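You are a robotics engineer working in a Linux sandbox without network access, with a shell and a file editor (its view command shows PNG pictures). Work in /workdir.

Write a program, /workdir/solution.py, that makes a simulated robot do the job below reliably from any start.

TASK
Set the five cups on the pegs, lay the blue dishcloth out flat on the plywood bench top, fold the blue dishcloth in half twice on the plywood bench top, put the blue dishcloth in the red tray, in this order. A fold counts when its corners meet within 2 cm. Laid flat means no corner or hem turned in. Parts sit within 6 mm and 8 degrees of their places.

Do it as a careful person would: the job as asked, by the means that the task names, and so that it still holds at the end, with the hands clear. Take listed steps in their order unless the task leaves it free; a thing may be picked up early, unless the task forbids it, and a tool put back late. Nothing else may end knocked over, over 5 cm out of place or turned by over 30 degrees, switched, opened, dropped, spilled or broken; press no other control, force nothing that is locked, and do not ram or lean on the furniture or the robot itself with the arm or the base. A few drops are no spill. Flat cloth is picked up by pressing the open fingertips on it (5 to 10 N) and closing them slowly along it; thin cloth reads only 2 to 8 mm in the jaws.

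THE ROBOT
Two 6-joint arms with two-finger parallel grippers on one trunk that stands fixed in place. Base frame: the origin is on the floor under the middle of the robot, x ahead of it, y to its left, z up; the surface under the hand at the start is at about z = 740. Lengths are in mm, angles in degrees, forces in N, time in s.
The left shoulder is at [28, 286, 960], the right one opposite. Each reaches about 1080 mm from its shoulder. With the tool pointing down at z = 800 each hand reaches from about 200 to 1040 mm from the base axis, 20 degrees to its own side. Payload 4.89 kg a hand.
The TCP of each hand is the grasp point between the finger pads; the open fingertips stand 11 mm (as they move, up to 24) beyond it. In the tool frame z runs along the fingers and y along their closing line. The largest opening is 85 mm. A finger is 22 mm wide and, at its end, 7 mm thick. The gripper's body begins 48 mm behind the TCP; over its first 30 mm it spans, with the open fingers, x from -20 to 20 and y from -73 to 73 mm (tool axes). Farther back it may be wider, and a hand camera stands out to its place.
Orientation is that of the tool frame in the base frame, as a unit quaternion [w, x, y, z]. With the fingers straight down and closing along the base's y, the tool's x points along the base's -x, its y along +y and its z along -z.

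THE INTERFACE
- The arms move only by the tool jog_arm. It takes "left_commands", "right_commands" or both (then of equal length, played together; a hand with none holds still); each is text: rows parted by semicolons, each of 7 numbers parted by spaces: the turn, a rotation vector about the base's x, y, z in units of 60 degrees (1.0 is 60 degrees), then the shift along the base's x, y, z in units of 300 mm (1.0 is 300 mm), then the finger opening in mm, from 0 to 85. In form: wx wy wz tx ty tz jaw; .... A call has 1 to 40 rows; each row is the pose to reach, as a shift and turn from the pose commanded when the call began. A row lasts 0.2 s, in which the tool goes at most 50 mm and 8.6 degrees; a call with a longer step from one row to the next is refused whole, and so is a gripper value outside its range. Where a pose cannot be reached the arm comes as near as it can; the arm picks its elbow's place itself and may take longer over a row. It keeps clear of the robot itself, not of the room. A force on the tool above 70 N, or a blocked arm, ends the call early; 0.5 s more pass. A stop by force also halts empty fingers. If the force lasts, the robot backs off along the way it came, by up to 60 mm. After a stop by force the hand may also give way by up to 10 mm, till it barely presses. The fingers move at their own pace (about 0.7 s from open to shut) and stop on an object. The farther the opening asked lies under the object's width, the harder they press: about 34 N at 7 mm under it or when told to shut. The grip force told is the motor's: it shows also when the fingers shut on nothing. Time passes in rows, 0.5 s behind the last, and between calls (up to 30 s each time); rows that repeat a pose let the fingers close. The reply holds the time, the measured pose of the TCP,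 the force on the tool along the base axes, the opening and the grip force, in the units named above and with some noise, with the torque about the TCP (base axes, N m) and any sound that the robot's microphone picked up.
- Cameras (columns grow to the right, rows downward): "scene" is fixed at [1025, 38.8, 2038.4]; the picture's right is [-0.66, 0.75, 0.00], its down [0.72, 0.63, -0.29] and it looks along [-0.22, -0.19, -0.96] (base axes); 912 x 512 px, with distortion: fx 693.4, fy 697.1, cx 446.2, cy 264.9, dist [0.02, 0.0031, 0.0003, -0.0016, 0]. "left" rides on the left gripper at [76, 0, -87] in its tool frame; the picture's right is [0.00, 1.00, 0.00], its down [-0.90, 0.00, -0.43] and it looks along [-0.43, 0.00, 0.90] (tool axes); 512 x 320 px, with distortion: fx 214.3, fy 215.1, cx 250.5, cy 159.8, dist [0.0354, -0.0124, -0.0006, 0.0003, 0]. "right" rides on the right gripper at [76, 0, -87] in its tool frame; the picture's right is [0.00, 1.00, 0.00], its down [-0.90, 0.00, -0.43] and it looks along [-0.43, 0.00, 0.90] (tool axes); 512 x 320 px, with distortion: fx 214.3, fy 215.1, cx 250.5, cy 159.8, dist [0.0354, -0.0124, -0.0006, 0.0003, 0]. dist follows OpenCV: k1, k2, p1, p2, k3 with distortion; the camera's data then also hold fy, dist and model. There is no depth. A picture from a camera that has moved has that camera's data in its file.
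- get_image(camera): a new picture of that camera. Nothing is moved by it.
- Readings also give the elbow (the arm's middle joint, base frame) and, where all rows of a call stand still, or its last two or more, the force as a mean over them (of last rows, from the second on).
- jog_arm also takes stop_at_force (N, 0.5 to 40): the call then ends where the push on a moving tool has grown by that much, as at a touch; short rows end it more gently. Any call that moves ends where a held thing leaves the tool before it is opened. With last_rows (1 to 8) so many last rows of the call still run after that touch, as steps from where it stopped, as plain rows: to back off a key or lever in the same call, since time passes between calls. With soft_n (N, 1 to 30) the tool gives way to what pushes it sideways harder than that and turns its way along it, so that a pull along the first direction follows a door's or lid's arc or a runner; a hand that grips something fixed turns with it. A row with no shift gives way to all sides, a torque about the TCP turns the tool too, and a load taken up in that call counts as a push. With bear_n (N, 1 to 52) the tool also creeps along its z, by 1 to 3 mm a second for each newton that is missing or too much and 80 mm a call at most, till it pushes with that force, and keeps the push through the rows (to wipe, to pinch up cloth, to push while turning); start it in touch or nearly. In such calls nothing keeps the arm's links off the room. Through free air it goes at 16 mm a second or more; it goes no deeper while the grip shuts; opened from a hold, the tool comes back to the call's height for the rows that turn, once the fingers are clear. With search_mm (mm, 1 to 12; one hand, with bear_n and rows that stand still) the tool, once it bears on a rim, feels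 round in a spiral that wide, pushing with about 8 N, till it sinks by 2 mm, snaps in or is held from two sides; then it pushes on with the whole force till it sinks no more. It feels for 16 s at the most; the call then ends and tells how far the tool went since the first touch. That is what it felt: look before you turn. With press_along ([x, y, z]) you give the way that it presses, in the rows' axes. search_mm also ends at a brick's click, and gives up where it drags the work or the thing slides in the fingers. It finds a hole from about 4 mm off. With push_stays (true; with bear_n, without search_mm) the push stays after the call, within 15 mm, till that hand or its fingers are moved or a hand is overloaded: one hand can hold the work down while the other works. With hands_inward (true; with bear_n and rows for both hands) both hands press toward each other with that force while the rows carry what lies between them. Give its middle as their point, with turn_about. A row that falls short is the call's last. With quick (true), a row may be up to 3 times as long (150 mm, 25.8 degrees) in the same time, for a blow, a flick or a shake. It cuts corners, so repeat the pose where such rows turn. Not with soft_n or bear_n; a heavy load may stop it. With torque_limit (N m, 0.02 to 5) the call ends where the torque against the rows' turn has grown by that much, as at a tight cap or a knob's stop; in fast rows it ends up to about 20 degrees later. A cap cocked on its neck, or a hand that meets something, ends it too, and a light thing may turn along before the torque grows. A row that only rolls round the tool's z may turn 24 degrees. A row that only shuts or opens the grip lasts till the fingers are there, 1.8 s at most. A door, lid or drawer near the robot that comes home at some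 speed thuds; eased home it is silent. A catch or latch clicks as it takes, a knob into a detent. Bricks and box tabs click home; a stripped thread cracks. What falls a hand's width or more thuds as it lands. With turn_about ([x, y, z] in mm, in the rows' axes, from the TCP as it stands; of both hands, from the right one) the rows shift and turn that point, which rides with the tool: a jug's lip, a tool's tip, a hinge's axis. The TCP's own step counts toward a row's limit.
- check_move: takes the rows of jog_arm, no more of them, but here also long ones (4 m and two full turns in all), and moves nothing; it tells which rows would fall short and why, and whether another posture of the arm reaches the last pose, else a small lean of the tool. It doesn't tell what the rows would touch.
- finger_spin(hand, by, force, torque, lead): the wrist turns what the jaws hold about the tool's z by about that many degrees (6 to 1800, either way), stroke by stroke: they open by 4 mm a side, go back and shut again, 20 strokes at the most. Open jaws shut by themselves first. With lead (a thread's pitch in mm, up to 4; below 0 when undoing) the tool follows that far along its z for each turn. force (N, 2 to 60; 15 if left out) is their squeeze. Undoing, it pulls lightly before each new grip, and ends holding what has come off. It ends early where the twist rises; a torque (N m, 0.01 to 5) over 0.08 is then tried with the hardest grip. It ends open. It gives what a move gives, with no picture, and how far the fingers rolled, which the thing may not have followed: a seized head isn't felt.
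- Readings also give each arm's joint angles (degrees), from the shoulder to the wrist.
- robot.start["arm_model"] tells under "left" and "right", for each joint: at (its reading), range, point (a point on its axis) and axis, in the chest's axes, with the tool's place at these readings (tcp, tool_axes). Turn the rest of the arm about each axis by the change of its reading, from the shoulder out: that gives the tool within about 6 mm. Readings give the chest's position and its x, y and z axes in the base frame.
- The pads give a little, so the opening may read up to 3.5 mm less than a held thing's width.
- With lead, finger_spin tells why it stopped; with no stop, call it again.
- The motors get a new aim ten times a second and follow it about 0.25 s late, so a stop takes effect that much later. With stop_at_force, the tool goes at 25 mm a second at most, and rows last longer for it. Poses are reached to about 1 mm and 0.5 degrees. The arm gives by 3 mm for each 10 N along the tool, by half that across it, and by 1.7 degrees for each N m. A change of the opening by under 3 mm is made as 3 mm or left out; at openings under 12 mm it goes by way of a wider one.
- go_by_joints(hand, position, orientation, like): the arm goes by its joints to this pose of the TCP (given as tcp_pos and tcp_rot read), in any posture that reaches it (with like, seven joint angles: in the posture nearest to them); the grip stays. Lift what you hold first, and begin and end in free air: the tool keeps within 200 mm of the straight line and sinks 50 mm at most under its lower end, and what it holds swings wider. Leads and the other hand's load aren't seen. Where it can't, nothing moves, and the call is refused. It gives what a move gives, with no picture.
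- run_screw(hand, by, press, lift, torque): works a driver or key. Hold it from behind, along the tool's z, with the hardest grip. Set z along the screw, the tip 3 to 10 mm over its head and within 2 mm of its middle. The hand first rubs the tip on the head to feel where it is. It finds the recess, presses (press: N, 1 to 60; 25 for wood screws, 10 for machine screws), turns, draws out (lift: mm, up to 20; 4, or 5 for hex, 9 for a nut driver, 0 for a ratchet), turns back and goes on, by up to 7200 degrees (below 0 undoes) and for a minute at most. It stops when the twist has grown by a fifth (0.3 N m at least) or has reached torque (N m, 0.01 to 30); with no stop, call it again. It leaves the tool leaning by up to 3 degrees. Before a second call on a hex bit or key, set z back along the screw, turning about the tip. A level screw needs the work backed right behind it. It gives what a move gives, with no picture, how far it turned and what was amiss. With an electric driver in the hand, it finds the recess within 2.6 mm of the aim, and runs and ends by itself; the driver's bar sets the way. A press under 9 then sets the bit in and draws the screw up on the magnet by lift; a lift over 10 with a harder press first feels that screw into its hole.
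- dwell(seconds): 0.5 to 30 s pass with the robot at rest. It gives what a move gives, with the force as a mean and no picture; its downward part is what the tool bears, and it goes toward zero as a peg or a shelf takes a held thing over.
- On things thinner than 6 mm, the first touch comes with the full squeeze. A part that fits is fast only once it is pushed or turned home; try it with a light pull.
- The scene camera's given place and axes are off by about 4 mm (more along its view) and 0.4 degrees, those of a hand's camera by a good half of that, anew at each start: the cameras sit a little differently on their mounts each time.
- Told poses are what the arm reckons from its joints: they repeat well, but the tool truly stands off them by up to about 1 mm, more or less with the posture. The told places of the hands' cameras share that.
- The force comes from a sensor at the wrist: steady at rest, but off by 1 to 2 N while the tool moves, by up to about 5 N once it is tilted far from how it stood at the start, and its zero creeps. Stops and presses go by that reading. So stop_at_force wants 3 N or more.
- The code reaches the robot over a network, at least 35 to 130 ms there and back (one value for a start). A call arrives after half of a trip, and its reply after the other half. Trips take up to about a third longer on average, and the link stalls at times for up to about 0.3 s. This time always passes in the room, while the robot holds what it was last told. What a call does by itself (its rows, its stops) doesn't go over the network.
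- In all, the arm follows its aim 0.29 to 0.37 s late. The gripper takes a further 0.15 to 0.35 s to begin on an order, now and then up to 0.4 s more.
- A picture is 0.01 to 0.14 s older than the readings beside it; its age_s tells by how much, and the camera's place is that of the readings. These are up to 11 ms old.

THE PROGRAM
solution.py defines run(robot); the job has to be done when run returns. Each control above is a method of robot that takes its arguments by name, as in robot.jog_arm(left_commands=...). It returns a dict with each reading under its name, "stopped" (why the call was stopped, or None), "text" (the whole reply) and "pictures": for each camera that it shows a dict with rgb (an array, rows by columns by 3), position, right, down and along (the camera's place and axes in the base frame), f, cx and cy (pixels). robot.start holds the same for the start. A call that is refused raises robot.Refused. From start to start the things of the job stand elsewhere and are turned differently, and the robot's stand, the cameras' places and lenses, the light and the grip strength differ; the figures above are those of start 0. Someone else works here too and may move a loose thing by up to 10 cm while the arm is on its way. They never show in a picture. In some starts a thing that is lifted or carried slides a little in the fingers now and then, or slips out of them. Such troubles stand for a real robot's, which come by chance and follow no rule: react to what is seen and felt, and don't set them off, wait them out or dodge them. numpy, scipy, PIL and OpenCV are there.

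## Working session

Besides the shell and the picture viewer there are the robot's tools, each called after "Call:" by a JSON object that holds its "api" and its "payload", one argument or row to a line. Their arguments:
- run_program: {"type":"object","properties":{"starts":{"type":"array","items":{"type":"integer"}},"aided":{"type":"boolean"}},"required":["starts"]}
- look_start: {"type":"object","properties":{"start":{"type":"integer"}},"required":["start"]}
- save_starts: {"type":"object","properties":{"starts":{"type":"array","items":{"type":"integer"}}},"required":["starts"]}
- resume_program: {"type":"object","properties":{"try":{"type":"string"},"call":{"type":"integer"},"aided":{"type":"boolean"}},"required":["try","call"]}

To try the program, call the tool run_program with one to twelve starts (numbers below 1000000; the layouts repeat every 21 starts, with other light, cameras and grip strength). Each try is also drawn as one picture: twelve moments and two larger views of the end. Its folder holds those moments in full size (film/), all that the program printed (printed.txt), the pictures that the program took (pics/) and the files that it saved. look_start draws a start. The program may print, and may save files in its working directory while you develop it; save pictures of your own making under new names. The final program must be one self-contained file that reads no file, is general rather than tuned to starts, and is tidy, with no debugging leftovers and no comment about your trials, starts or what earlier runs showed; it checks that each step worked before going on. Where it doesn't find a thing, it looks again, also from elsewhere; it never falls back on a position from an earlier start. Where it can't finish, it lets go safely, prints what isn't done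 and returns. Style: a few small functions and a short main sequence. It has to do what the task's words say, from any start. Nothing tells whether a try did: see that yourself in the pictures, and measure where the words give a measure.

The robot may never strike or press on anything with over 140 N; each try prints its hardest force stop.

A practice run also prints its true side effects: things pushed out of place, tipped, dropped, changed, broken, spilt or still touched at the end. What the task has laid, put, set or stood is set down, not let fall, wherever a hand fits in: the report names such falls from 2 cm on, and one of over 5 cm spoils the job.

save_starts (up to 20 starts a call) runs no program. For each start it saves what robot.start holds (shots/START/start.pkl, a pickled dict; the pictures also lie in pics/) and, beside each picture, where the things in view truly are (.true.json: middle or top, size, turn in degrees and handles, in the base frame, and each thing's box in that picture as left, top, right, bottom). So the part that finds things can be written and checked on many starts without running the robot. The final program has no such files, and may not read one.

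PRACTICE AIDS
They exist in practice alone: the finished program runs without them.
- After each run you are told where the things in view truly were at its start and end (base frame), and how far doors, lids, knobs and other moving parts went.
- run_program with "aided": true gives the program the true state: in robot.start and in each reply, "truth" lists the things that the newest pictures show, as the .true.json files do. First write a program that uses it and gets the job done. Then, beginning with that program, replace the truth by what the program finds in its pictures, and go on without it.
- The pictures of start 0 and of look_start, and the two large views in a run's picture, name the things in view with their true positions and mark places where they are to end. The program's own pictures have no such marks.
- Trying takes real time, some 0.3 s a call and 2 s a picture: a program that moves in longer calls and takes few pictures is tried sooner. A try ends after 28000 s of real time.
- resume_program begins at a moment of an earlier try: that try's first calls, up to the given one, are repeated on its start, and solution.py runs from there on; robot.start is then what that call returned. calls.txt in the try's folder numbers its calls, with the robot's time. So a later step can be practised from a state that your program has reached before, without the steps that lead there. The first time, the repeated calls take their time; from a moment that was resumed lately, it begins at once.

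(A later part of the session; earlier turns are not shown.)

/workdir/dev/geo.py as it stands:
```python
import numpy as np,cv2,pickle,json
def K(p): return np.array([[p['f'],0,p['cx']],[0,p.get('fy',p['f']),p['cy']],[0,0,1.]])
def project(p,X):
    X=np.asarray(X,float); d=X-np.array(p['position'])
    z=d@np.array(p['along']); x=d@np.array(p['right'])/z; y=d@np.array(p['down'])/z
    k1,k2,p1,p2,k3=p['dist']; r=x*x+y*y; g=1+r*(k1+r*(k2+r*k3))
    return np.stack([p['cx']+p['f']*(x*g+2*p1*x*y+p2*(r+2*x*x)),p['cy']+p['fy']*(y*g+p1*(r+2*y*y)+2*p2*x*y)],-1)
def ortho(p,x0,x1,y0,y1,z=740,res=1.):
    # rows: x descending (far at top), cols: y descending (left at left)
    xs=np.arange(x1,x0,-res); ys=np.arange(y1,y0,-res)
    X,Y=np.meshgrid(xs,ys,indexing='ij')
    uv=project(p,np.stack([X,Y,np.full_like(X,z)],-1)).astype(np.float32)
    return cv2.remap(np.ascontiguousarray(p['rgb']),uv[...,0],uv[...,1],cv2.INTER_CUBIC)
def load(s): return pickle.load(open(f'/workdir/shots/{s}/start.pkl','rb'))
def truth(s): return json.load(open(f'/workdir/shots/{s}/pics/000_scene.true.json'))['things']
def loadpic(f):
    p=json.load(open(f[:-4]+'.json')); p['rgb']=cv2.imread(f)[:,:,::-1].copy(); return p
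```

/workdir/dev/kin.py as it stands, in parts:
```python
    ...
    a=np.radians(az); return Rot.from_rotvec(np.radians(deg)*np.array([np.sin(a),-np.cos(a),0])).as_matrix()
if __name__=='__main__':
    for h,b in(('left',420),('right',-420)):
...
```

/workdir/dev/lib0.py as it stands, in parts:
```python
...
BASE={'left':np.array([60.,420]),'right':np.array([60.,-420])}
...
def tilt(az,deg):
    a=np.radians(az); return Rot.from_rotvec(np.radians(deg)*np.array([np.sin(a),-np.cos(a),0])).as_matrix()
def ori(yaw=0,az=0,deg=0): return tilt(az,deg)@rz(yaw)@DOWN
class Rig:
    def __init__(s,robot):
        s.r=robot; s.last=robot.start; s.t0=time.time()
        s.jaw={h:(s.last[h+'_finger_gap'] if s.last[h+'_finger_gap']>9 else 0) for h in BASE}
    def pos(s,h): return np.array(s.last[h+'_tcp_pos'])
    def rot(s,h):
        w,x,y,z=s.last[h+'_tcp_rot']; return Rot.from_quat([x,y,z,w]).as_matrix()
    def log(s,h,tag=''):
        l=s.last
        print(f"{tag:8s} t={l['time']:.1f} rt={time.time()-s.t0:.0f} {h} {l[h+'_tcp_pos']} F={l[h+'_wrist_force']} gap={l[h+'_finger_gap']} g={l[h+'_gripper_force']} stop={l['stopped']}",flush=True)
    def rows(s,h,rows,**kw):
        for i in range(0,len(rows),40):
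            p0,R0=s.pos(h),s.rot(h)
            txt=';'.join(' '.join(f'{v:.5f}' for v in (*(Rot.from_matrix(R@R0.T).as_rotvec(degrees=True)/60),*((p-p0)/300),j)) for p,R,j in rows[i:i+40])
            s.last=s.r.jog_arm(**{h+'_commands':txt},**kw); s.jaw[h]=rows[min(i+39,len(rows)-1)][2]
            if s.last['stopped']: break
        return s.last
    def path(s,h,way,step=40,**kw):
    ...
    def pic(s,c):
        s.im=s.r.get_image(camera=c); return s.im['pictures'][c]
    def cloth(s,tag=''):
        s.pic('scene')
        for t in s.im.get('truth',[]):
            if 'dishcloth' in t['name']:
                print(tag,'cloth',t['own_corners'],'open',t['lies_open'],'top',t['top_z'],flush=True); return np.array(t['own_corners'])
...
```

Call:
{"api": "run_program", "payload": {
  "starts": [14],
  "aided": true
}}

```text
start 14: the program crashed; ended at 23 s after 11 calls; force stops 0; side effects: dishcloth is still touched; picture: runs/004_start14/film.png
truly, at the start (base frame, mm): cup drainer middle [723.0, -99.0, 761.0], turned -92.0 degrees; green dosing cup middle [780.0, 202.0, 760.0], turned -180.0 degrees; green dosing cup middle [640.0, -15.0, 760.0], turned 157.0 degrees; green dosing cup middle [636.0, -117.0, 760.0], turned 170.0 degrees; green dosing cup middle [638.0, -197.0, 760.0], turned -165.0 degrees; green dosing cup middle [663.0, -283.0, 760.0], turned -143.0 degrees; blue dishcloth middle [929.0, -295.0, 758.0], its own corners [[879.0, -240.0, 741.0], [873.0, -370.0, 742.0], [950.0, -396.0, 741.0], [980.0, -167.0, 741.0]], 34% lying open; plywood bench top top [888.0, -286.0, 740.0], turned -90.0 degrees; cloth tray top [896.0, -45.0, 744.0], turned -90.0 degrees; white squeeze bottle middle [748.0, 140.0, 778.0],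 turned -82.0 degrees; purple tip cap middle [663.0, 237.0, 748.0], turned -180.0 degrees; pink nozzle middle [728.0, 227.0, 757.0], turned -180.0 degrees; purple squeeze bottle middle [838.0, 140.0, 778.0], turned -101.0 degrees; black tip cap middle [663.0, 292.0, 748.0], turned -180.0 degrees; white nozzle middle [728.0, 289.0, 757.0], turned 180.0 degrees; white tip cap middle [663.0, 347.0, 748.0], turned -180.0 degrees
truly, at the end (base frame, mm): cup drainer middle [723.0, -99.0, 761.0], turned -92.0 degrees; green dosing cup middle [780.0, 202.0, 760.0], turned -180.0 degrees; green dosing cup middle [640.0, -15.0, 760.0], turned 157.0 degrees; green dosing cup middle [636.0, -117.0, 760.0], turned 170.0 degrees; green dosing cup middle [638.0, -197.0, 760.0], turned -165.0 degrees; green dosing cup middle [663.0, -283.0, 760.0], turned -143.0 degrees; blue dishcloth middle [787.0, -425.0, 1010.0], its own corners [[801.0, -459.0, 826.0], [710.0, -399.0, 975.0], [753.0, -410.0, 1166.0], [785.0, -392.0, 916.0]], 11% lying open; plywood bench top top [888.0, -286.0, 740.0], turned -90.0 degrees; cloth tray top [896.0, -45.0, 744.0], turned -90.0 degrees; white squeeze bottle middle [748.0, 140.0, 778.0], turned -82.0 degrees; purple tip cap middle [663.0, 237.0, 748.0], turned -180.0 degrees; pink nozzle middle [728.0, 227.0, 757.0], turned -180.0 degrees; purple squeeze bottle middle [838.0, 140.0, 778.0], turned -101.0 degrees; black tip cap middle [663.0, 292.0, 748.0], turned -180.0 degrees; white nozzle middle [728.0, 289.0, 757.0], turned 180.0 degrees; white tip cap middle [663.0, 347.0, 748.0], turned -180.0 degrees
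 much as was asked; the commanded pose now lies on the row's line, as far along as the tool got
shut     t=16.8 rt=22 right [935.5, -374.0, 764.8] F=[-1.5, 0.0, 7.4] gap=2.0 g=4.8 stop=None
time: 16.8
left_tcp_pos: [616.4, 63.1, 1005.9]
left_tcp_rot: [0.0, 0.0, 1.0, 0.0]
left_wrist_force: [-0.1, 0.6, 0.2]
left_mean force: [-0.12, 0.69, 0.29]
left_moment: [-0.09, -0.03, -0.01]
left_finger_gap: 85.2
left_gripper_force: 0.1
left_joint angles: [21.0, 23.5, 0.0, 81.6, 105.0, 90.0, 21.0]
left_elbow: [216.1, 353.0, 1350.0]
right_tcp_pos: [935.5, -374.0, 764.8]
right_tcp_rot: [-0.001, -0.502, 0.865, -0.004]
right_wrist_force: [-1.5, 0.0, 7.4]
right_mean force: [-0.51, 0.39, 7.09]
right_moment: [0.02, 0.06, 0.01]
right_finger_gap: 2.0
right_gripper_force: 4.8
right_joint angles: [-5.7, 67.3, 0.0, 40.2, 107.7, 90.4, -65.8]
right_elbow: [451.0, -452.0, 1124.0]
right joints allow a turn about the tool's z of: [240.0, -110.0]
chest position: [-0.3, 0.1, 960.2]
chest axes: [[1.0, 0.0, 0.0003], [0.0, 1.0, -0.0001], [-0.0003, 0.0001, 1.0]] [] ['stopped', 'text', 'taken', 'truth', 'pictures']
lift     t=18.1 rt=24 right [934.5, -374.2, 796.9] F=[0.1, 0.2, -0.1] gap=2.0 g=4.0 stop=None
 cloth [[883.0, -248.0, 741.0], [887.0, -387.0, 742.0], [926.0, -380.0, 761.0], [978.0, -167.0, 741.0]] open 0.32 top 811.0
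hang     t=22.7 rt=33 right [760.3, -419.7, 1200.2] F=[0.5, 0.0, -0.2] gap=2.0 g=4.5 stop=None
 cloth [[797.0, -458.0, 826.0], [710.0, -390.0, 976.0], [753.0, -410.0, 1166.0], [785.0, -390.0, 917.0]] open 0.11 top 1203.0
Traceback (most recent call last):
  File "solution.py", line 60, in run
    g.path('left',[((600,-50,980),tilt(-70,70)@ori(-70))]); g.log('left'); g.pic('left'); g.cloth()
    ~~~~~~^^^^^^^^^^^^^^^^^^^^^^^^^^^^^^^^^^^^^^^^^^^^^^^^
  File "solution.py", line 38, in path
    return s.rows(h,rows,**kw)
           ~~~~~~^^^^^^^^^^^^^
  File "solution.py", line 24, in rows
    s.last=s.r.jog_arm(**{h+'_commands':txt},**kw); s.jaw[h]=rows[min(i+39,len(rows)-1)][2]
           ~~~~~~~~~~~^^^^^^^^^^^^^^^^^^^^^^^^^^^^
Refused: 85.2 is not a number from 0 to 85
```

```bash
cd /workdir; ls runs runs/*
```

```text
runs:
003_start14
004_start14

runs/003_start14:
calls.txt
film
film.png
pics
printed.txt
solution.py

runs/004_start14:
calls.txt
film
film.png
pics
printed.txt
solution.py
```

View /workdir/runs/004_start14/film.png

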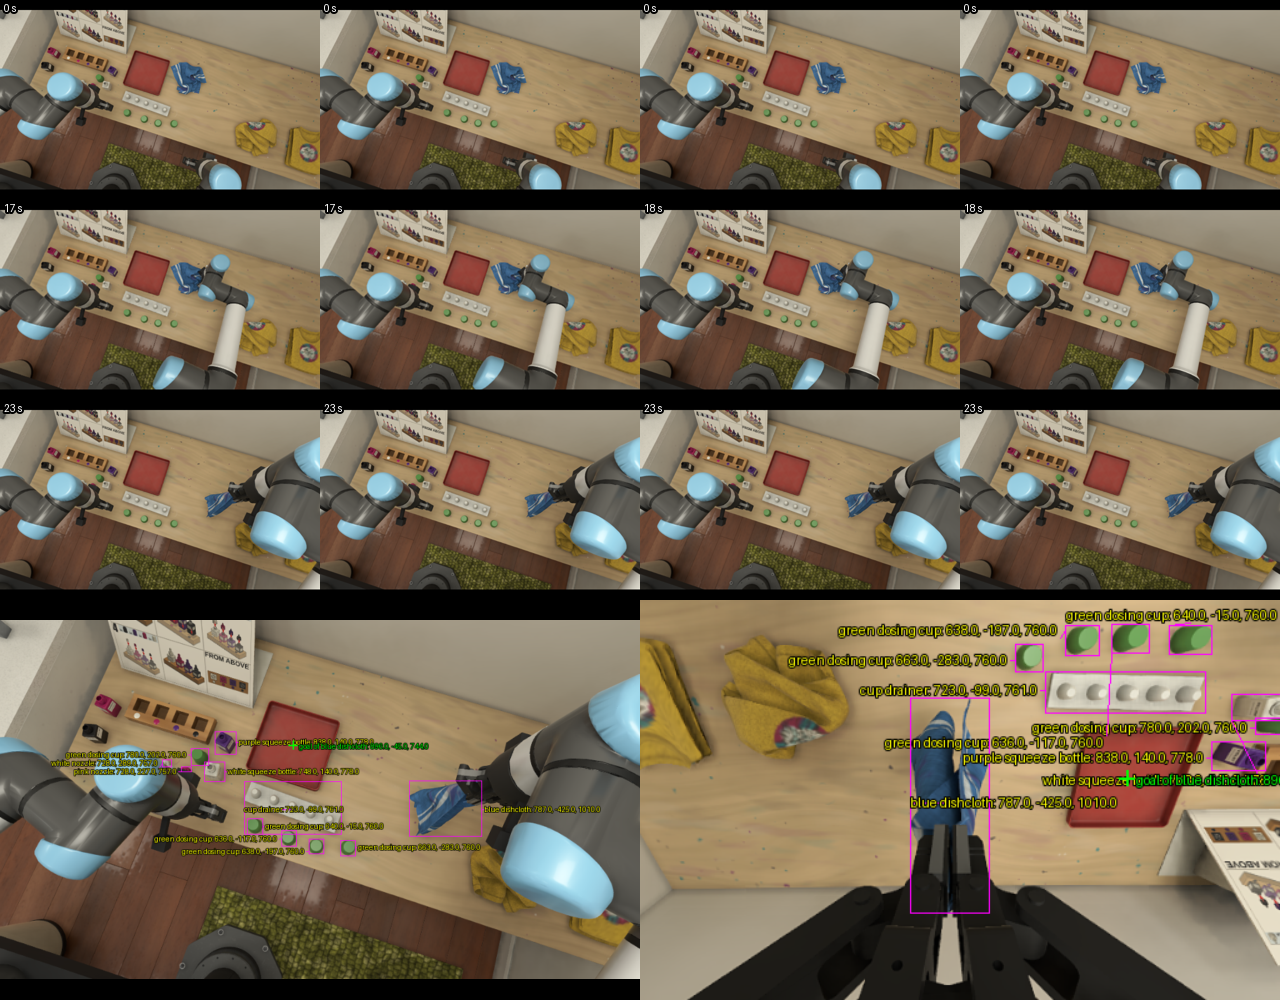

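```bash
cd /workdir/runs/004_start14; head -5 printed.txt | cut -c1-700; cat calls.txt | cut -c1-200; ls pics film
```

```text
start cloth [[879.0, -240.0, 741.0], [873.0, -370.0, 742.0], [950.0, -396.0, 741.0], [980.0, -167.0, 741.0]] open 0.34 top 799.0
above    t=3.5 rt=3 right [935.0, -374.0, 772.9] F=[0.0, 0.1, 0.2] gap=36.4 g=0.1 stop=None
touch    t=5.0 rt=5 right [935.1, -374.1, 764.0] F=[-0.2, 0.3, 1.6] gap=36.4 g=0.5 stop=stopped in row 5 (right hand): the force on the tool changed by as much as was asked; the commanded pose now lies on the row's line, as far along as the tool got
shut     t=16.8 rt=22 right [935.5, -374.0, 764.8] F=[-1.5, 0.0, 7.4] gap=2.0 g=4.8 stop=None
time: 16.8
1 0.0 s get_image
2 3.5 s jog_arm
3 5.0 s jog_arm
4 16.8 s jog_arm
5 16.9 s get_image
6 18.1 s jog_arm
7 18.2 s get_image
8 18.2 s get_image
9 22.7 s jog_arm
10 22.7 s get_image
film:
00_0s.png
01_0s.png
02_0s.png
03_0s.png
04_17s.png
05_17s.png
06_18s.png
07_18s.png
08_23s.png
09_23s.png
10_23s.png
11_23s.png

pics:
000_left.json
000_left.png
000_right.json
000_right.png
000_scene.json
000_scene.png
001_scene.json
001_scene.png
006_right.json
006_right.png
008_scene.json
008_scene.png
009_right.json
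009_right.png
011_scene.json
011_scene.png
```

```bash
cd /workdir/dev; python3 - <<'E'
s=open('lib0.py').read()
s=s.replace("s.jaw={h:(s.last[h+'_finger_gap'] if","s.jaw={h:(min(85,s.last[h+'_finger_gap']) if").replace("stop={l['stopped']}","stop={str(l['stopped'])[:60]}")
open('lib0.py','w').write(s)
E
cat > e2.py <<'E'
def run(robot):
    g=Rig(robot); h='right'
    g.path('left',[((600,-50,980),tilt(-70,70)@ori(-70))]); g.log('left'); g.pic('left'); g.cloth()
    g.path('left',[((550,150,1050),ori(0))])
    g.path(h,[((880,-560,1150),ori(0,0,15),0,25),((880,-560,1080),None,0,25),((750,-420,860),ori(0),0,20),((660,-320,772),None,0,15)]); g.log(h,'laid'); g.cloth()
    g.path(h,[(None,None,40),(None,None,40),((660,-320,900),None,40),((500,-450,1000),None,40)]); g.cloth(); g.log(h)
    g.path(h,[((760,-420,950),ori(0,180,20),85)]); g.pic(h)
E
cat lib0.py e2.py > ../solution.py
cat > show.py <<'E'
import sys,glob
from geo import *
# show.py run [cam filter] : montage; scene pics are drawn as top views
def montage(ims,w=4):
    H=max(i.shape[0] for i in ims); W=max(i.shape[1] for i in ims)
    ims=[cv2.copyMakeBorder(i,0,H-i.shape[0],0,W-i.shape[1],0) for i in ims]
    w=min(w,len(ims))
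    while len(ims)%w: ims.append(ims[0]*0)
    return np.vstack([np.hstack(ims[i:i+w]) for i in range(0,len(ims),w)])
if __name__=='__main__':
    d=glob.glob(f'/workdir/runs/{sys.argv[1]}_*')[0]; ims=[]
    lo=int(sys.argv[2]) if len(sys.argv)>2 else 1; hi=int(sys.argv[3]) if len(sys.argv)>3 else 9999
    flt=sys.argv[4] if len(sys.argv)>4 else ''
    for f in sorted(glob.glob(d+'/pics/*.png')):
        n=f.split('/')[-1][:-4]
        if not lo<=int(n.split('_')[0])<=hi or flt not in n: continue
        p=loadpic(f)
        im=ortho(p,560,1070,-780,-140,741,1.6) if 'scene' in n else cv2.resize(p['rgb'],None,fx=.78,fy=.78,interpolation=cv2.INTER_AREA)
        cv2.putText(im,n,(3,14),0,.5,(255,0,0),1); ims.append(im)
    cv2.imwrite('/workdir/dev/z.png',montage(ims)[:,:,::-1])
E
```

```text
(no output)
```

Call:
{"api": "resume_program", "payload": {
  "try": "004_start14",
  "call": 9,
  "aided": true
}}

```text
start 14: the program ran to its end; ended at 44 s after 10 calls; force stops 0; side effects: none; picture: runs/005_start14/film.png
truly, at the start (base frame, mm): cup drainer middle [723.0, -99.0, 761.0], turned -92.0 degrees; green dosing cup middle [780.0, 202.0, 760.0], turned -180.0 degrees; green dosing cup middle [640.0, -15.0, 760.0], turned 157.0 degrees; green dosing cup middle [636.0, -117.0, 760.0], turned 170.0 degrees; green dosing cup middle [638.0, -197.0, 760.0], turned -165.0 degrees; green dosing cup middle [663.0, -283.0, 760.0], turned -143.0 degrees; blue dishcloth middle [929.0, -295.0, 758.0], its own corners [[879.0, -240.0, 741.0], [873.0, -370.0, 742.0], [950.0, -396.0, 741.0], [980.0, -167.0, 741.0]], 34% lying open; plywood bench top top [888.0, -286.0, 740.0], turned -90.0 degrees; cloth tray top [896.0, -45.0, 744.0],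 turned -90.0 degrees; white squeeze bottle middle [748.0, 140.0, 778.0], turned -82.0 degrees; purple tip cap middle [663.0, 237.0, 748.0], turned -180.0 degrees; pink nozzle middle [728.0, 227.0, 757.0], turned -180.0 degrees; purple squeeze bottle middle [838.0, 140.0, 778.0], turned -101.0 degrees; black tip cap middle [663.0, 292.0, 748.0], turned -180.0 degrees; white nozzle middle [728.0, 289.0, 757.0], turned 180.0 degrees; white tip cap middle [663.0, 347.0, 748.0], turned -180.0 degrees
truly, at the end (base frame, mm): cup drainer middle [723.0, -99.0, 761.0], turned -92.0 degrees; green dosing cup middle [780.0, 202.0, 760.0], turned -180.0 degrees; green dosing cup middle [640.0, -15.0, 760.0], turned 157.0 degrees; green dosing cup middle [636.0, -117.0, 760.0], turned 170.0 degrees; green dosing cup middle [638.0, -197.0, 760.0], turned -165.0 degrees; green dosing cup middle [662.0, -268.0, 760.0], turned -140.0 degrees; blue dishcloth middle [802.0, -447.0, 751.0], its own corners [[944.0, -583.0, 741.0], [763.0, -406.0, 741.0], [650.0, -319.0, 741.0], [827.0, -455.0, 741.0]], 40% lying open; plywood bench top top [888.0, -286.0, 740.0], turned -90.0 degrees; cloth tray top [896.0, -45.0, 744.0], turned -90.0 degrees; purple tip cap middle [663.0, 237.0, 748.0], turned -180.0 degrees; white squeeze bottle middle [748.0, 140.0, 778.0], turned -82.0 degrees; black tip cap middle [663.0, 292.0, 748.0], turned -180.0 degrees; pink nozzle middle [728.0, 227.0, 757.0], turned -180.0 degrees; yellow t-shirt middle [744.0, -735.0, 764.0], its own corners (two of the hem, then the upper outer ends) [[737.0, -705.0, 741.0], [725.0, -727.0, 741.0], [768.0, -784.0, 741.0], [664.0, -718.0, 747.0]], the middle of its top edge [805.0, -734.0, 750.0], 23% lying open;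 white nozzle middle [728.0, 289.0, 757.0], turned 180.0 degrees; white tip cap middle [663.0, 347.0, 748.0], turned -180.0 degrees
         t=26.1 rt=6 left [599.5, -49.6, 979.9] F=[2.7, 2.8, 2.8] gap=85.2 g=0.0 stop=None
 cloth [[817.0, -442.0, 825.0], [713.0, -437.0, 974.0], [752.0, -411.0, 1165.0], [774.0, -391.0, 917.0]] open 0.1 top 1203.0
laid     t=37.6 rt=28 right [660.5, -319.9, 772.1] F=[0.4, 0.0, 0.1] gap=2.0 g=4.6 stop=None
 cloth [[944.0, -583.0, 741.0], [763.0, -406.0, 741.0], [652.0, -312.0, 741.0], [827.0, -455.0, 741.0]] open 0.39 top 780.0
 cloth [[944.0, -583.0, 741.0], [763.0, -406.0, 741.0], [650.0, -319.0, 741.0], [827.0, -455.0, 741.0]] open 0.4 top 774.0
         t=41.4 rt=32 right [499.6, -449.6, 999.2] F=[0.2, 0.0, 0.1] gap=40.0 g=0.1 stop=None
```

```bash
cd /workdir/dev; python3 show.py 005 0
```

```text
(no output)
```

View /workdir/dev/z.png

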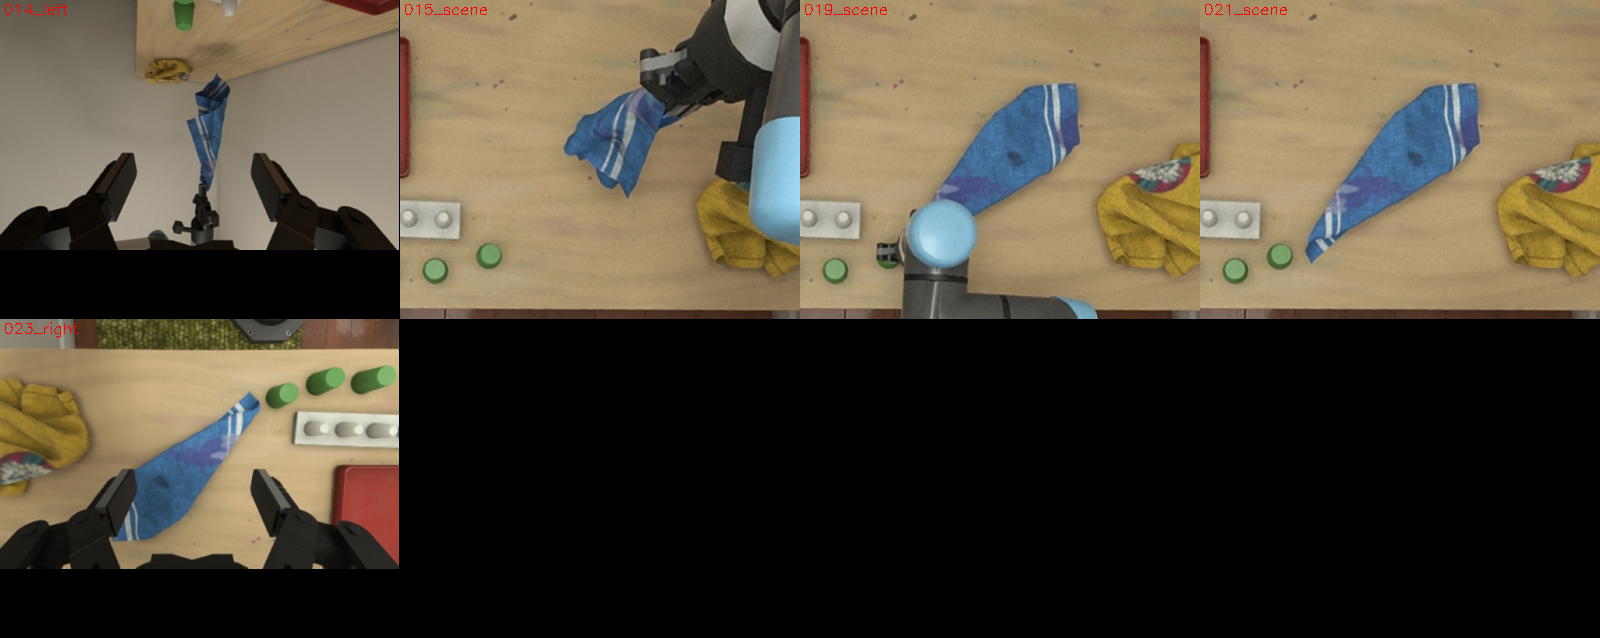

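```bash
cd /workdir/dev; tail -4 ../runs/005_start14/calls.txt; cat >> lib0.py <<'E'
import builtins
_log=open('log.txt','w')
def print(*a,**k): builtins.print(*a,file=_log,flush=True)
def unit(v): v=np.array(v,float); return v/np.linalg.norm(v)
def lean(p,h='right'):
    d=np.array(p[:2])-BASE[h]; r=np.linalg.norm(d); z=p[2] if len(p)>2 else 760
    lim=890-max(0,z-800)*0.25-max(0,z-1000)*0.35
    return tilt(np.degrees(np.arctan2(d[1],d[0])),np.clip((r-lim)/3.3,0,50))
def yawfor(close,near=0):
    a=np.degrees(np.arctan2(close[1],close[0]))-90
    return near+(a-near+90)%180-90
def grab(g,xy,close,w=30,f=7,h='right',near=0,z=0):
    yaw=yawfor(close,near); R=lean(xy)@ori(yaw); g.yaw=yaw
    g.path(h,[((*xy,840),R,w),((*xy,772),R,w)])
    g.path(h,[((*xy,750),R,w,4)],stop_at_force=3); g.log(h,'touch')
    p=g.pos(h)
    if f: g.rows(h,[(p,R,j) for j in (w,w,w/2,0,0)],bear_n=f)
    else: g.rows(h,[(p+[0,0,z],R,j) for j in (w,w,0,0,0,0)])
    g.log(h,'shut')
def carry(g,pts,step=20,h='right',**kw):
    way=[]
    for p in pts:
        if len(p)>3: g.yaw=p[3]
        way.append((p[:3],lean(p[:3])@ori(g.yaw),0,step))
    g.path(h,way,**kw); g.log(h,'carry')
def drop(g,h='right',w=30):
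    p=g.pos(h)
    g.path(h,[(None,None,w),(None,None,w),(p+[0,0,90],None,w),((540,-520,950),ori(0),w)]); return g.cloth()
E
cat > e3.py <<'E'
def run(robot):
    g=Rig(robot); h='right'
    c=g.cloth()
    for k,(i,shake,inset) in enumerate([(0,0,25),(2,1,25),(0,1,25),(2,2,25)]):
        u=unit((c[(i+2)%4]-c[i])[:2])
        xy=c[i,:2]+inset*u
        grab(g,xy,u)
        y0=g.yaw
        carry(g,[(*xy,800),(800,-450,1000),(800,-450,1180)],30); g.cloth('hang')
        if shake==1:
            p,R=g.pos(h),g.rot(h)
            g.rows(h,[(p+[0,0,dz],R,0) for dz in (0,-120,0,-120,0,-120,0,0,0,0)],quick=True); g.cloth('shaken')
        if shake==2:
            p,R=g.pos(h),g.rot(h)
            g.rows(h,[(p,Rot.from_rotvec(R[:,2]*np.radians(a)).as_matrix()@R,0) for a in (24,48,24,0,-24,-48,-24,0,24,48,24,0,0,0,0)],quick=True); g.cloth('shaken')
        carry(g,[(900,-560,1130),(880,-540,1060),(690,-350,800),(670,-330,772)],20)
        c=drop(g)
E
cat lib0.py e3.py > ../solution.py
```

```text
16 41.4 s jog_arm
17 41.4 s get_image
18 43.7 s jog_arm
19 43.8 s get_image
```

Call:
{"api": "resume_program", "payload": {
  "try": "005_start14",
  "call": 17,
  "aided": true
}}

```text
start 14: the program ran to its end; ended at 140 s after 39 calls; force stops 0; side effects: none; picture: runs/006_start14/film.png
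truly, at the start (base frame, mm): cup drainer middle [723.0, -99.0, 761.0], turned -92.0 degrees; green dosing cup middle [780.0, 202.0, 760.0], turned -180.0 degrees; green dosing cup middle [640.0, -15.0, 760.0], turned 157.0 degrees; green dosing cup middle [636.0, -117.0, 760.0], turned 170.0 degrees; green dosing cup middle [638.0, -197.0, 760.0], turned -165.0 degrees; green dosing cup middle [663.0, -283.0, 760.0], turned -143.0 degrees; blue dishcloth middle [929.0, -295.0, 758.0], its own corners [[879.0, -240.0, 741.0], [873.0, -370.0, 742.0], [950.0, -396.0, 741.0], [980.0, -167.0, 741.0]], 34% lying open; plywood bench top top [888.0, -286.0, 740.0], turned -90.0 degrees; cloth tray top [896.0, -45.0, 744.0], turned -90.0 degrees; white squeeze bottle middle [748.0, 140.0, 778.0], turned -82.0 degrees; purple tip cap middle [663.0, 237.0, 748.0], turned -180.0 degrees; pink nozzle middle [728.0, 227.0, 757.0], turned -180.0 degrees; purple squeeze bottle middle [838.0, 140.0, 778.0], turned -101.0 degrees; black tip cap middle [663.0, 292.0, 748.0], turned -180.0 degrees; white nozzle middle [728.0, 289.0, 757.0], turned 180.0 degrees; white tip cap middle [663.0, 347.0, 748.0], turned -180.0 degrees
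truly, at the end (base frame, mm): cup drainer middle [723.0, -99.0, 761.0], turned -92.0 degrees; green dosing cup middle [780.0, 202.0, 760.0], turned -180.0 degrees; green dosing cup middle [640.0, -15.0, 760.0], turned 157.0 degrees; green dosing cup middle [636.0, -117.0, 760.0], turned 170.0 degrees; green dosing cup middle [638.0, -197.0, 760.0], turned -165.0 degrees; green dosing cup middle [662.0, -268.0, 760.0], turned -140.0 degrees; blue dishcloth middle [754.0, -409.0, 752.0], its own corners [[801.0, -473.0, 743.0], [772.0, -513.0, 755.0], [687.0, -396.0, 746.0], [817.0, -413.0, 749.0]], 30% lying open; plywood bench top top [888.0, -286.0, 740.0], turned -90.0 degrees; cloth tray top [896.0, -45.0, 744.0], turned -90.0 degrees; purple tip cap middle [663.0, 237.0, 748.0], turned -180.0 degrees; white squeeze bottle middle [748.0, 140.0, 778.0], turned -82.0 degrees; yellow t-shirt middle [744.0, -735.0, 764.0], its own corners (two of the hem, then the upper outer ends) [[737.0, -705.0, 741.0], [725.0, -727.0, 741.0], [768.0, -784.0, 741.0], [664.0, -718.0, 747.0]], the middle of its top edge [805.0, -734.0, 750.0], 23% lying open; black tip cap middle [663.0, 292.0, 748.0], turned -180.0 degrees; pink nozzle middle [728.0, 227.0, 757.0], turned -180.0 degrees; white nozzle middle [728.0, 289.0, 757.0], turned 180.0 degrees; white tip cap middle [663.0, 347.0, 748.0], turned -180.0 degrees
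```

```bash
cd /workdir/dev; python3 show.py 006 1; cat ../runs/006*/log.txt | sed 's/\.0\b//g'
```

```text
 cloth [[944, -583, 741], [763, -406, 741], [650, -319, 741], [827, -455, 741]] open 0.4 top 774
touch    t=46.4 rt=4 right [926.1, -566.7, 764.6] F=[0, -0.3, 1.4] gap=29.9 g=0.3 stop=stopped in row 4 (right hand): the force on the tool changed
shut     t=49.2 rt=8 right [925.9, -566.6, 764.9] F=[0.8, -0.7, 6.4] gap=0 g=30.3 stop=None
carry    t=53.3 rt=11 right [799.5, -450, 1174.8] F=[-0.1, 0, 0] gap=0 g=30.9 stop=None
hang cloth [[949, -585, 741], [767, -411, 741], [656, -334, 741], [831, -457, 741]] open 0.39 top 773
carry    t=60.8 rt=16 right [669.5, -330.2, 772.6] F=[-0.1, -0.1, -0.1] gap=0 g=30.7 stop=None
 cloth [[949, -585, 741], [767, -411, 741], [653, -335, 741], [831, -457, 741]] open 0.4 top 773
touch    t=68.3 rt=23 right [672.7, -351.1, 764.7] F=[0.1, -0.1, 1.9] gap=29.9 g=0.2 stop=stopped in row 4 (right hand): the force on the tool changed
shut     t=71.8 rt=28 right [673.2, -351.3, 765] F=[-0.4, -0.2, 7.2] gap=2 g=37.3 stop=None
carry    t=75.8 rt=35 right [799.8, -450.1, 1177.7] F=[0.1, -0.1, -0.3] gap=2 g=38.4 stop=None
hang cloth [[821, -455, 803], [759, -429, 923], [798, -446, 1140], [830, -398, 923]] open 0.1 top 1168
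shaken cloth [[822, -459, 803], [764, -435, 918], [798, -447, 1140], [834, -399, 919]] open 0.1 top 1169
carry    t=85.9 rt=57 right [670.6, -329.8, 771.5] F=[0.2, -0.1, 0.1] gap=2 g=37.4 stop=None
 cloth [[949, -553, 741], [793, -380, 741], [653, -308, 741], [869, -419, 742]] open 0.38 top 776
touch    t=94 rt=64 right [930.6, -537.3, 764.6] F=[-0.1, -0.2, 1.4] gap=29.9 g=0 stop=stopped in row 4 (right hand): the force on the tool changed
shut     t=97.1 rt=70 right [931, -537.6, 764.8] F=[-0.2, -1.2, 7.1] gap=1.2 g=38.2 stop=None
carry    t=101.1 rt=79 right [798.7, -449.6, 1174.9] F=[0.1, -0.1, -0.1] gap=1.2 g=37.3 stop=None
hang cloth [[814, -462, 1145], [858, -457, 894], [721, -467, 780], [833, -464, 890]] open 0.14 top 1155
shaken cloth [[812, -464, 1144], [853, -413, 893], [834, -485, 781], [834, -448, 890]] open 0.1 top 1155
carry    t=109.6 rt=100 right [740, -400, 868.5] F=[0.2, -0.1, 0.6] gap=0 g=26.3 stop=stopped in row 27 (right hand): the held thing left the tool
 cloth [[703, -387, 765], [925, -470, 741], [927, -583, 741], [919, -498, 752]] open 0.32 top 786
touch    t=117.7 rt=109 right [909.3, -566.2, 766.5] F=[0.4, -0.2, 2.1] gap=29.9 g=0 stop=stopped in row 4 (right hand): the force on the tool changed
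shut     t=120.5 rt=114 right [908.8, -566.9, 766.7] F=[-1.3, -0.1, 8] gap=2 g=37.3 stop=None
carry    t=124.5 rt=122 right [799.3, -449.8, 1176.4] F=[0.2, 0.2, 0] gap=2 g=37.6 stop=None
hang cloth [[762, -402, 868], [770, -477, 945], [775, -481, 1101], [843, -426, 946]] open 0.12 top 1166
shaken cloth [[784, -390, 865], [761, -482, 947], [777, -481, 1101], [851, -422, 948]] open 0.12 top 1167
carry    t=135.6 rt=145 right [670.5, -330.5, 773.5] F=[1.3, -1, 5.4] gap=2 g=37.3 stop=None
 cloth [[801, -473, 743], [772, -513, 755], [687, -396, 746], [817, -413, 749]] open 0.3 top 782
```

View /workdir/dev/z.png

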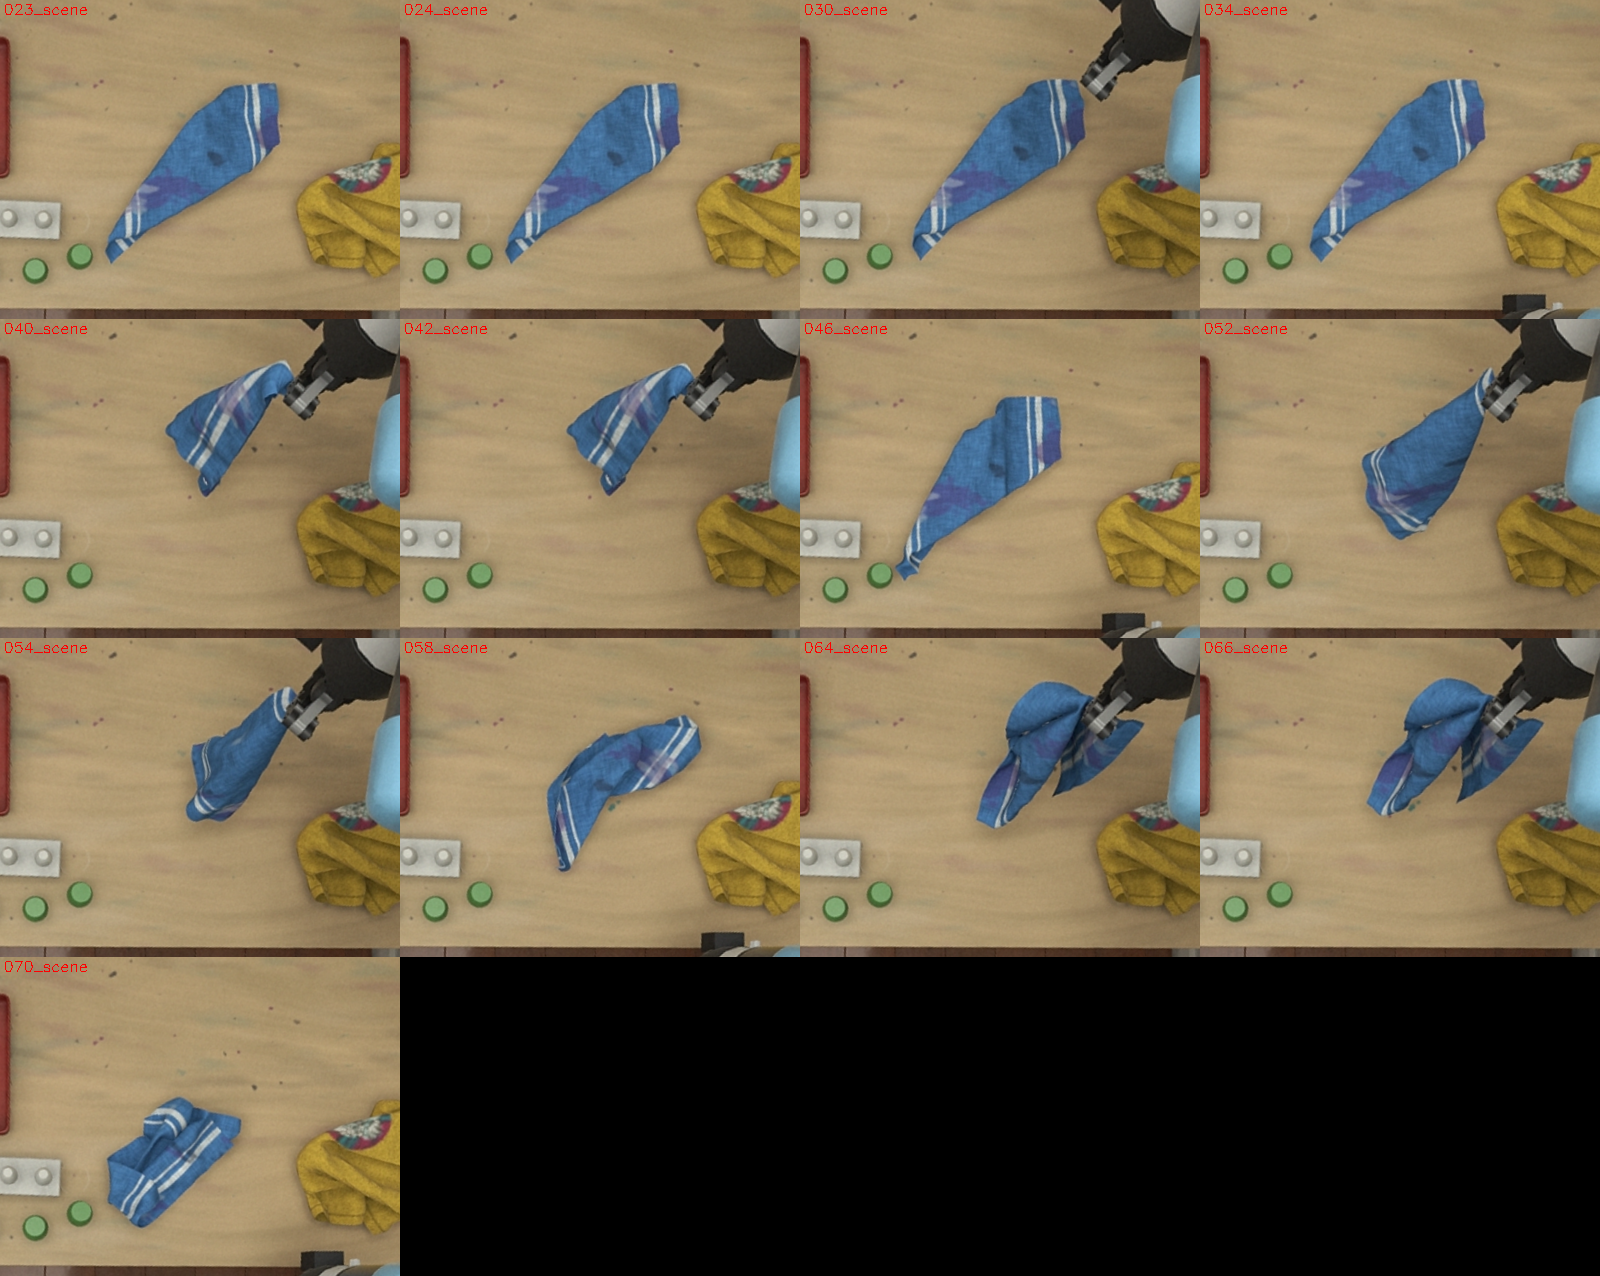

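```bash
cd /workdir/dev; cat > e4.py <<'E'
def run(robot):
    g=Rig(robot); h='right'
    c=g.cloth()
    cen=np.array([800.,-430]); T=cen+140*np.array([[-1,1],[-1,-1],[1,-1],[1,1]])
    for k,i in enumerate([2,1,0,3,2,1,0,3,2,1,0,3]):
        t=[a for a in g.im['truth'] if 'dishcloth' in a['name']][0]
        if t['lies_open']>.97: break
        u=unit(np.array(t['centre'][:2])-c[i,:2])
        xy=c[i,:2]+22*u
        o=unit(cen-T[i]); to=T[i]+o*12
        grab(g,xy,[-u[1],u[0]],w=34)
        y1=yawfor([-o[1],o[0]],g.yaw)
        print('pull',i,xy.round(),to.round(),g.yaw,y1)
        carry(g,[(*xy,830),(*(xy+(to-xy)*.7),830,y1),(*to,775)],20)
        c=drop(g)
E
cat lib0.py e4.py > ../solution.py
```

```text
(no output)
```

Call:
{"api": "run_program", "payload": {
  "starts": [14],
  "aided": true
}}

```text
start 14: the program ran to its end; ended at 207 s after 73 calls; force stops 0; side effects: none; picture: runs/007_start14/film.png
truly, at the start (base frame, mm): cup drainer middle [723.0, -99.0, 761.0], turned -92.0 degrees; green dosing cup middle [780.0, 202.0, 760.0], turned -180.0 degrees; green dosing cup middle [640.0, -15.0, 760.0], turned 157.0 degrees; green dosing cup middle [636.0, -117.0, 760.0], turned 170.0 degrees; green dosing cup middle [638.0, -197.0, 760.0], turned -165.0 degrees; green dosing cup middle [663.0, -283.0, 760.0], turned -143.0 degrees; blue dishcloth middle [929.0, -295.0, 758.0], its own corners [[879.0, -240.0, 741.0], [873.0, -370.0, 742.0], [950.0, -396.0, 741.0], [980.0, -167.0, 741.0]], 34% lying open; plywood bench top top [888.0, -286.0, 740.0], turned -90.0 degrees; cloth tray top [896.0, -45.0, 744.0], turned -90.0 degrees; white squeeze bottle middle [748.0, 140.0, 778.0], turned -82.0 degrees; purple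 tip cap middle [663.0, 237.0, 748.0], turned -180.0 degrees; pink nozzle middle [728.0, 227.0, 757.0], turned -180.0 degrees; purple squeeze bottle middle [838.0, 140.0, 778.0], turned -101.0 degrees; black tip cap middle [663.0, 292.0, 748.0], turned -180.0 degrees; white nozzle middle [728.0, 289.0, 757.0], turned 180.0 degrees; white tip cap middle [663.0, 347.0, 748.0], turned -180.0 degrees
truly, at the end (base frame, mm): cup drainer middle [723.0, -99.0, 761.0], turned -92.0 degrees; green dosing cup middle [780.0, 202.0, 760.0], turned -180.0 degrees; green dosing cup middle [640.0, -15.0, 760.0], turned 157.0 degrees; green dosing cup middle [636.0, -117.0, 760.0], turned 170.0 degrees; green dosing cup middle [638.0, -197.0, 760.0], turned -165.0 degrees; green dosing cup middle [656.0, -254.0, 760.0], turned -142.0 degrees; blue dishcloth middle [812.0, -395.0, 743.0], its own corners [[696.0, -237.0, 741.0], [645.0, -514.0, 744.0], [929.0, -558.0, 754.0], [965.0, -278.0, 741.0]], 93% lying open; plywood bench top top [888.0, -286.0, 740.0], turned -90.0 degrees; cloth tray top [896.0, -45.0, 744.0], turned -90.0 degrees; white squeeze bottle middle [748.0, 140.0, 778.0], turned -82.0 degrees; purple tip cap middle [663.0, 237.0, 748.0], turned -180.0 degrees; pink nozzle middle [728.0, 227.0, 757.0], turned -180.0 degrees; purple squeeze bottle middle [838.0, 140.0, 778.0], turned -101.0 degrees; black tip cap middle [663.0, 292.0, 748.0], turned -180.0 degrees; yellow t-shirt middle [744.0, -735.0, 764.0], its own corners (two of the hem, then the upper outer ends) [[737.0, -705.0, 741.0], [725.0, -727.0, 741.0], [768.0, -784.0, 741.0], [664.0, -718.0, 747.0]], the middle of its top edge [805.0, -734.0, 750.0], 23% lying open; white nozzle middle [728.0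, 289.0, 757.0], turned 180.0 degrees
```

```bash
cd /workdir/dev; python3 show.py 007 1; cat ../runs/007*/log.txt | sed 's/\.0\b//g' | grep -v "^touch\|^carry"
```

```text
 cloth [[879, -240, 741], [873, -370, 742], [950, -396, 741], [980, -167, 741]] open 0.34 top 799
shut     t=7.8 rt=8 right [946.2, -374.9, 764.9] F=[1.5, 0.6, 7.3] gap=2.7 g=17.5 stop=None
pull 2 [ 946. -374.] [ 932. -562.] -78.2543665747121 -45
 cloth [[901, -271, 741], [830, -380, 742], [937, -585, 750], [1035, -313, 742]] open 0.46 top 798
shut     t=27.6 rt=34 right [852.5, -383.6, 766.5] F=[0.8, 0.4, 6] gap=2 g=12.7 stop=None
pull 1 [ 852. -383.] [ 668. -562.] -7.495857639729863 45
 cloth [[685, -418, 745], [730, -516, 741], [874, -599, 749], [815, -393, 742]] open 0.4 top 785
shut     t=41.9 rt=56 right [695.9, -437.7, 766.4] F=[-0.8, -1.4, 7.5] gap=0 g=30.4 stop=None
pull 0 [ 696. -437.] [ 668. -298.] -60.77194805685487 -45
 cloth [[694, -404, 741], [731, -517, 741], [875, -599, 749], [830, -402, 742]] open 0.4 top 782
shut     t=60.1 rt=79 right [815.1, -418.2, 764.9] F=[-1.7, -0.1, 8.4] gap=1.2 g=6.7 stop=None
pull 3 [ 815. -418.] [ 932. -298.] 46.193489423982044 45
 cloth [[730, -349, 741], [730, -511, 743], [913, -551, 748], [906, -285, 741]] open 0.52 top 790
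shut     t=80.3 rt=103 right [899.5, -534.4, 765] F=[-0.8, 0.5, 8.2] gap=2.4 g=14.6 stop=None
pull 2 [ 899. -534.] [ 932. -562.] -49.4748965062461 -45
 cloth [[730, -349, 741], [738, -521, 742], [940, -581, 749], [887, -307, 742]] open 0.55 top 785
shut     t=98.1 rt=123 right [753.8, -505.7, 765.1] F=[0.2, 1, 6.5] gap=2 g=13.2 stop=None
pull 1 [ 753. -505.] [ 668. -562.] 46.04162667600997 45
 cloth [[729, -355, 741], [649, -575, 746], [928, -591, 746], [884, -314, 741]] open 0.7 top 777
shut     t=112.1 rt=138 right [742.1, -373.9, 765.9] F=[0, -0.2, 6.9] gap=2 g=34.6 stop=None
pull 0 [ 741. -373.] [ 668. -298.] -56.97613244420336 -45
 cloth [[663, -287, 741], [623, -545, 745], [901, -531, 753], [809, -266, 741]] open 0.75 top 769
shut     t=130.1 rt=159 right [800.6, -286, 765.4] F=[1.3, -0.7, 6.7] gap=0 g=0.4 stop=None
pull 3 [ 799. -286.] [ 932. -298.] 63.946504689509055 45
 cloth [[664, -285, 741], [623, -545, 745], [910, -520, 748], [813, -253, 741]] open 0.78 top 770
shut     t=149.5 rt=178 right [892.6, -507.2, 764.7] F=[-1.4, 0.2, 7.5] gap=2 g=11 stop=None
pull 2 [ 892. -507.] [ 932. -562.] -36.537108864409106 -45
 cloth [[694, -304, 741], [668, -578, 745], [945, -571, 756], [880, -305, 741]] open 0.8 top 769
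shut     t=168.1 rt=216 right [683.5, -561.7, 765] F=[-0.9, -0.5, 7.3] gap=0 g=14.9 stop=None
pull 1 [ 683. -562.] [ 668. -562.] 48.19162665655426 45
 cloth [[694, -314, 741], [662, -585, 744], [940, -581, 753], [880, -305, 741]] open 0.83 top 769
shut     t=184.9 rt=247 right [707.4, -331.8, 765.9] F=[-0.3, -0.3, 6.5] gap=2.4 g=10.8 stop=None
pull 0 [ 707. -332.] [ 668. -298.] -53.13010235415598 -45
 cloth [[656, -280, 741], [638, -554, 744], [913, -537, 759], [832, -275, 741]] open 0.77 top 769
shut     t=198.8 rt=269 right [822.1, -294, 766] F=[1.2, -0.9, 6.3] gap=1.5 g=35.5 stop=None
pull 3 [ 821. -294.] [ 932. -298.] 60.30084557244999 45
 cloth [[696, -237, 741], [645, -514, 744], [929, -558, 754], [965, -278, 741]] open 0.93 top 755
```

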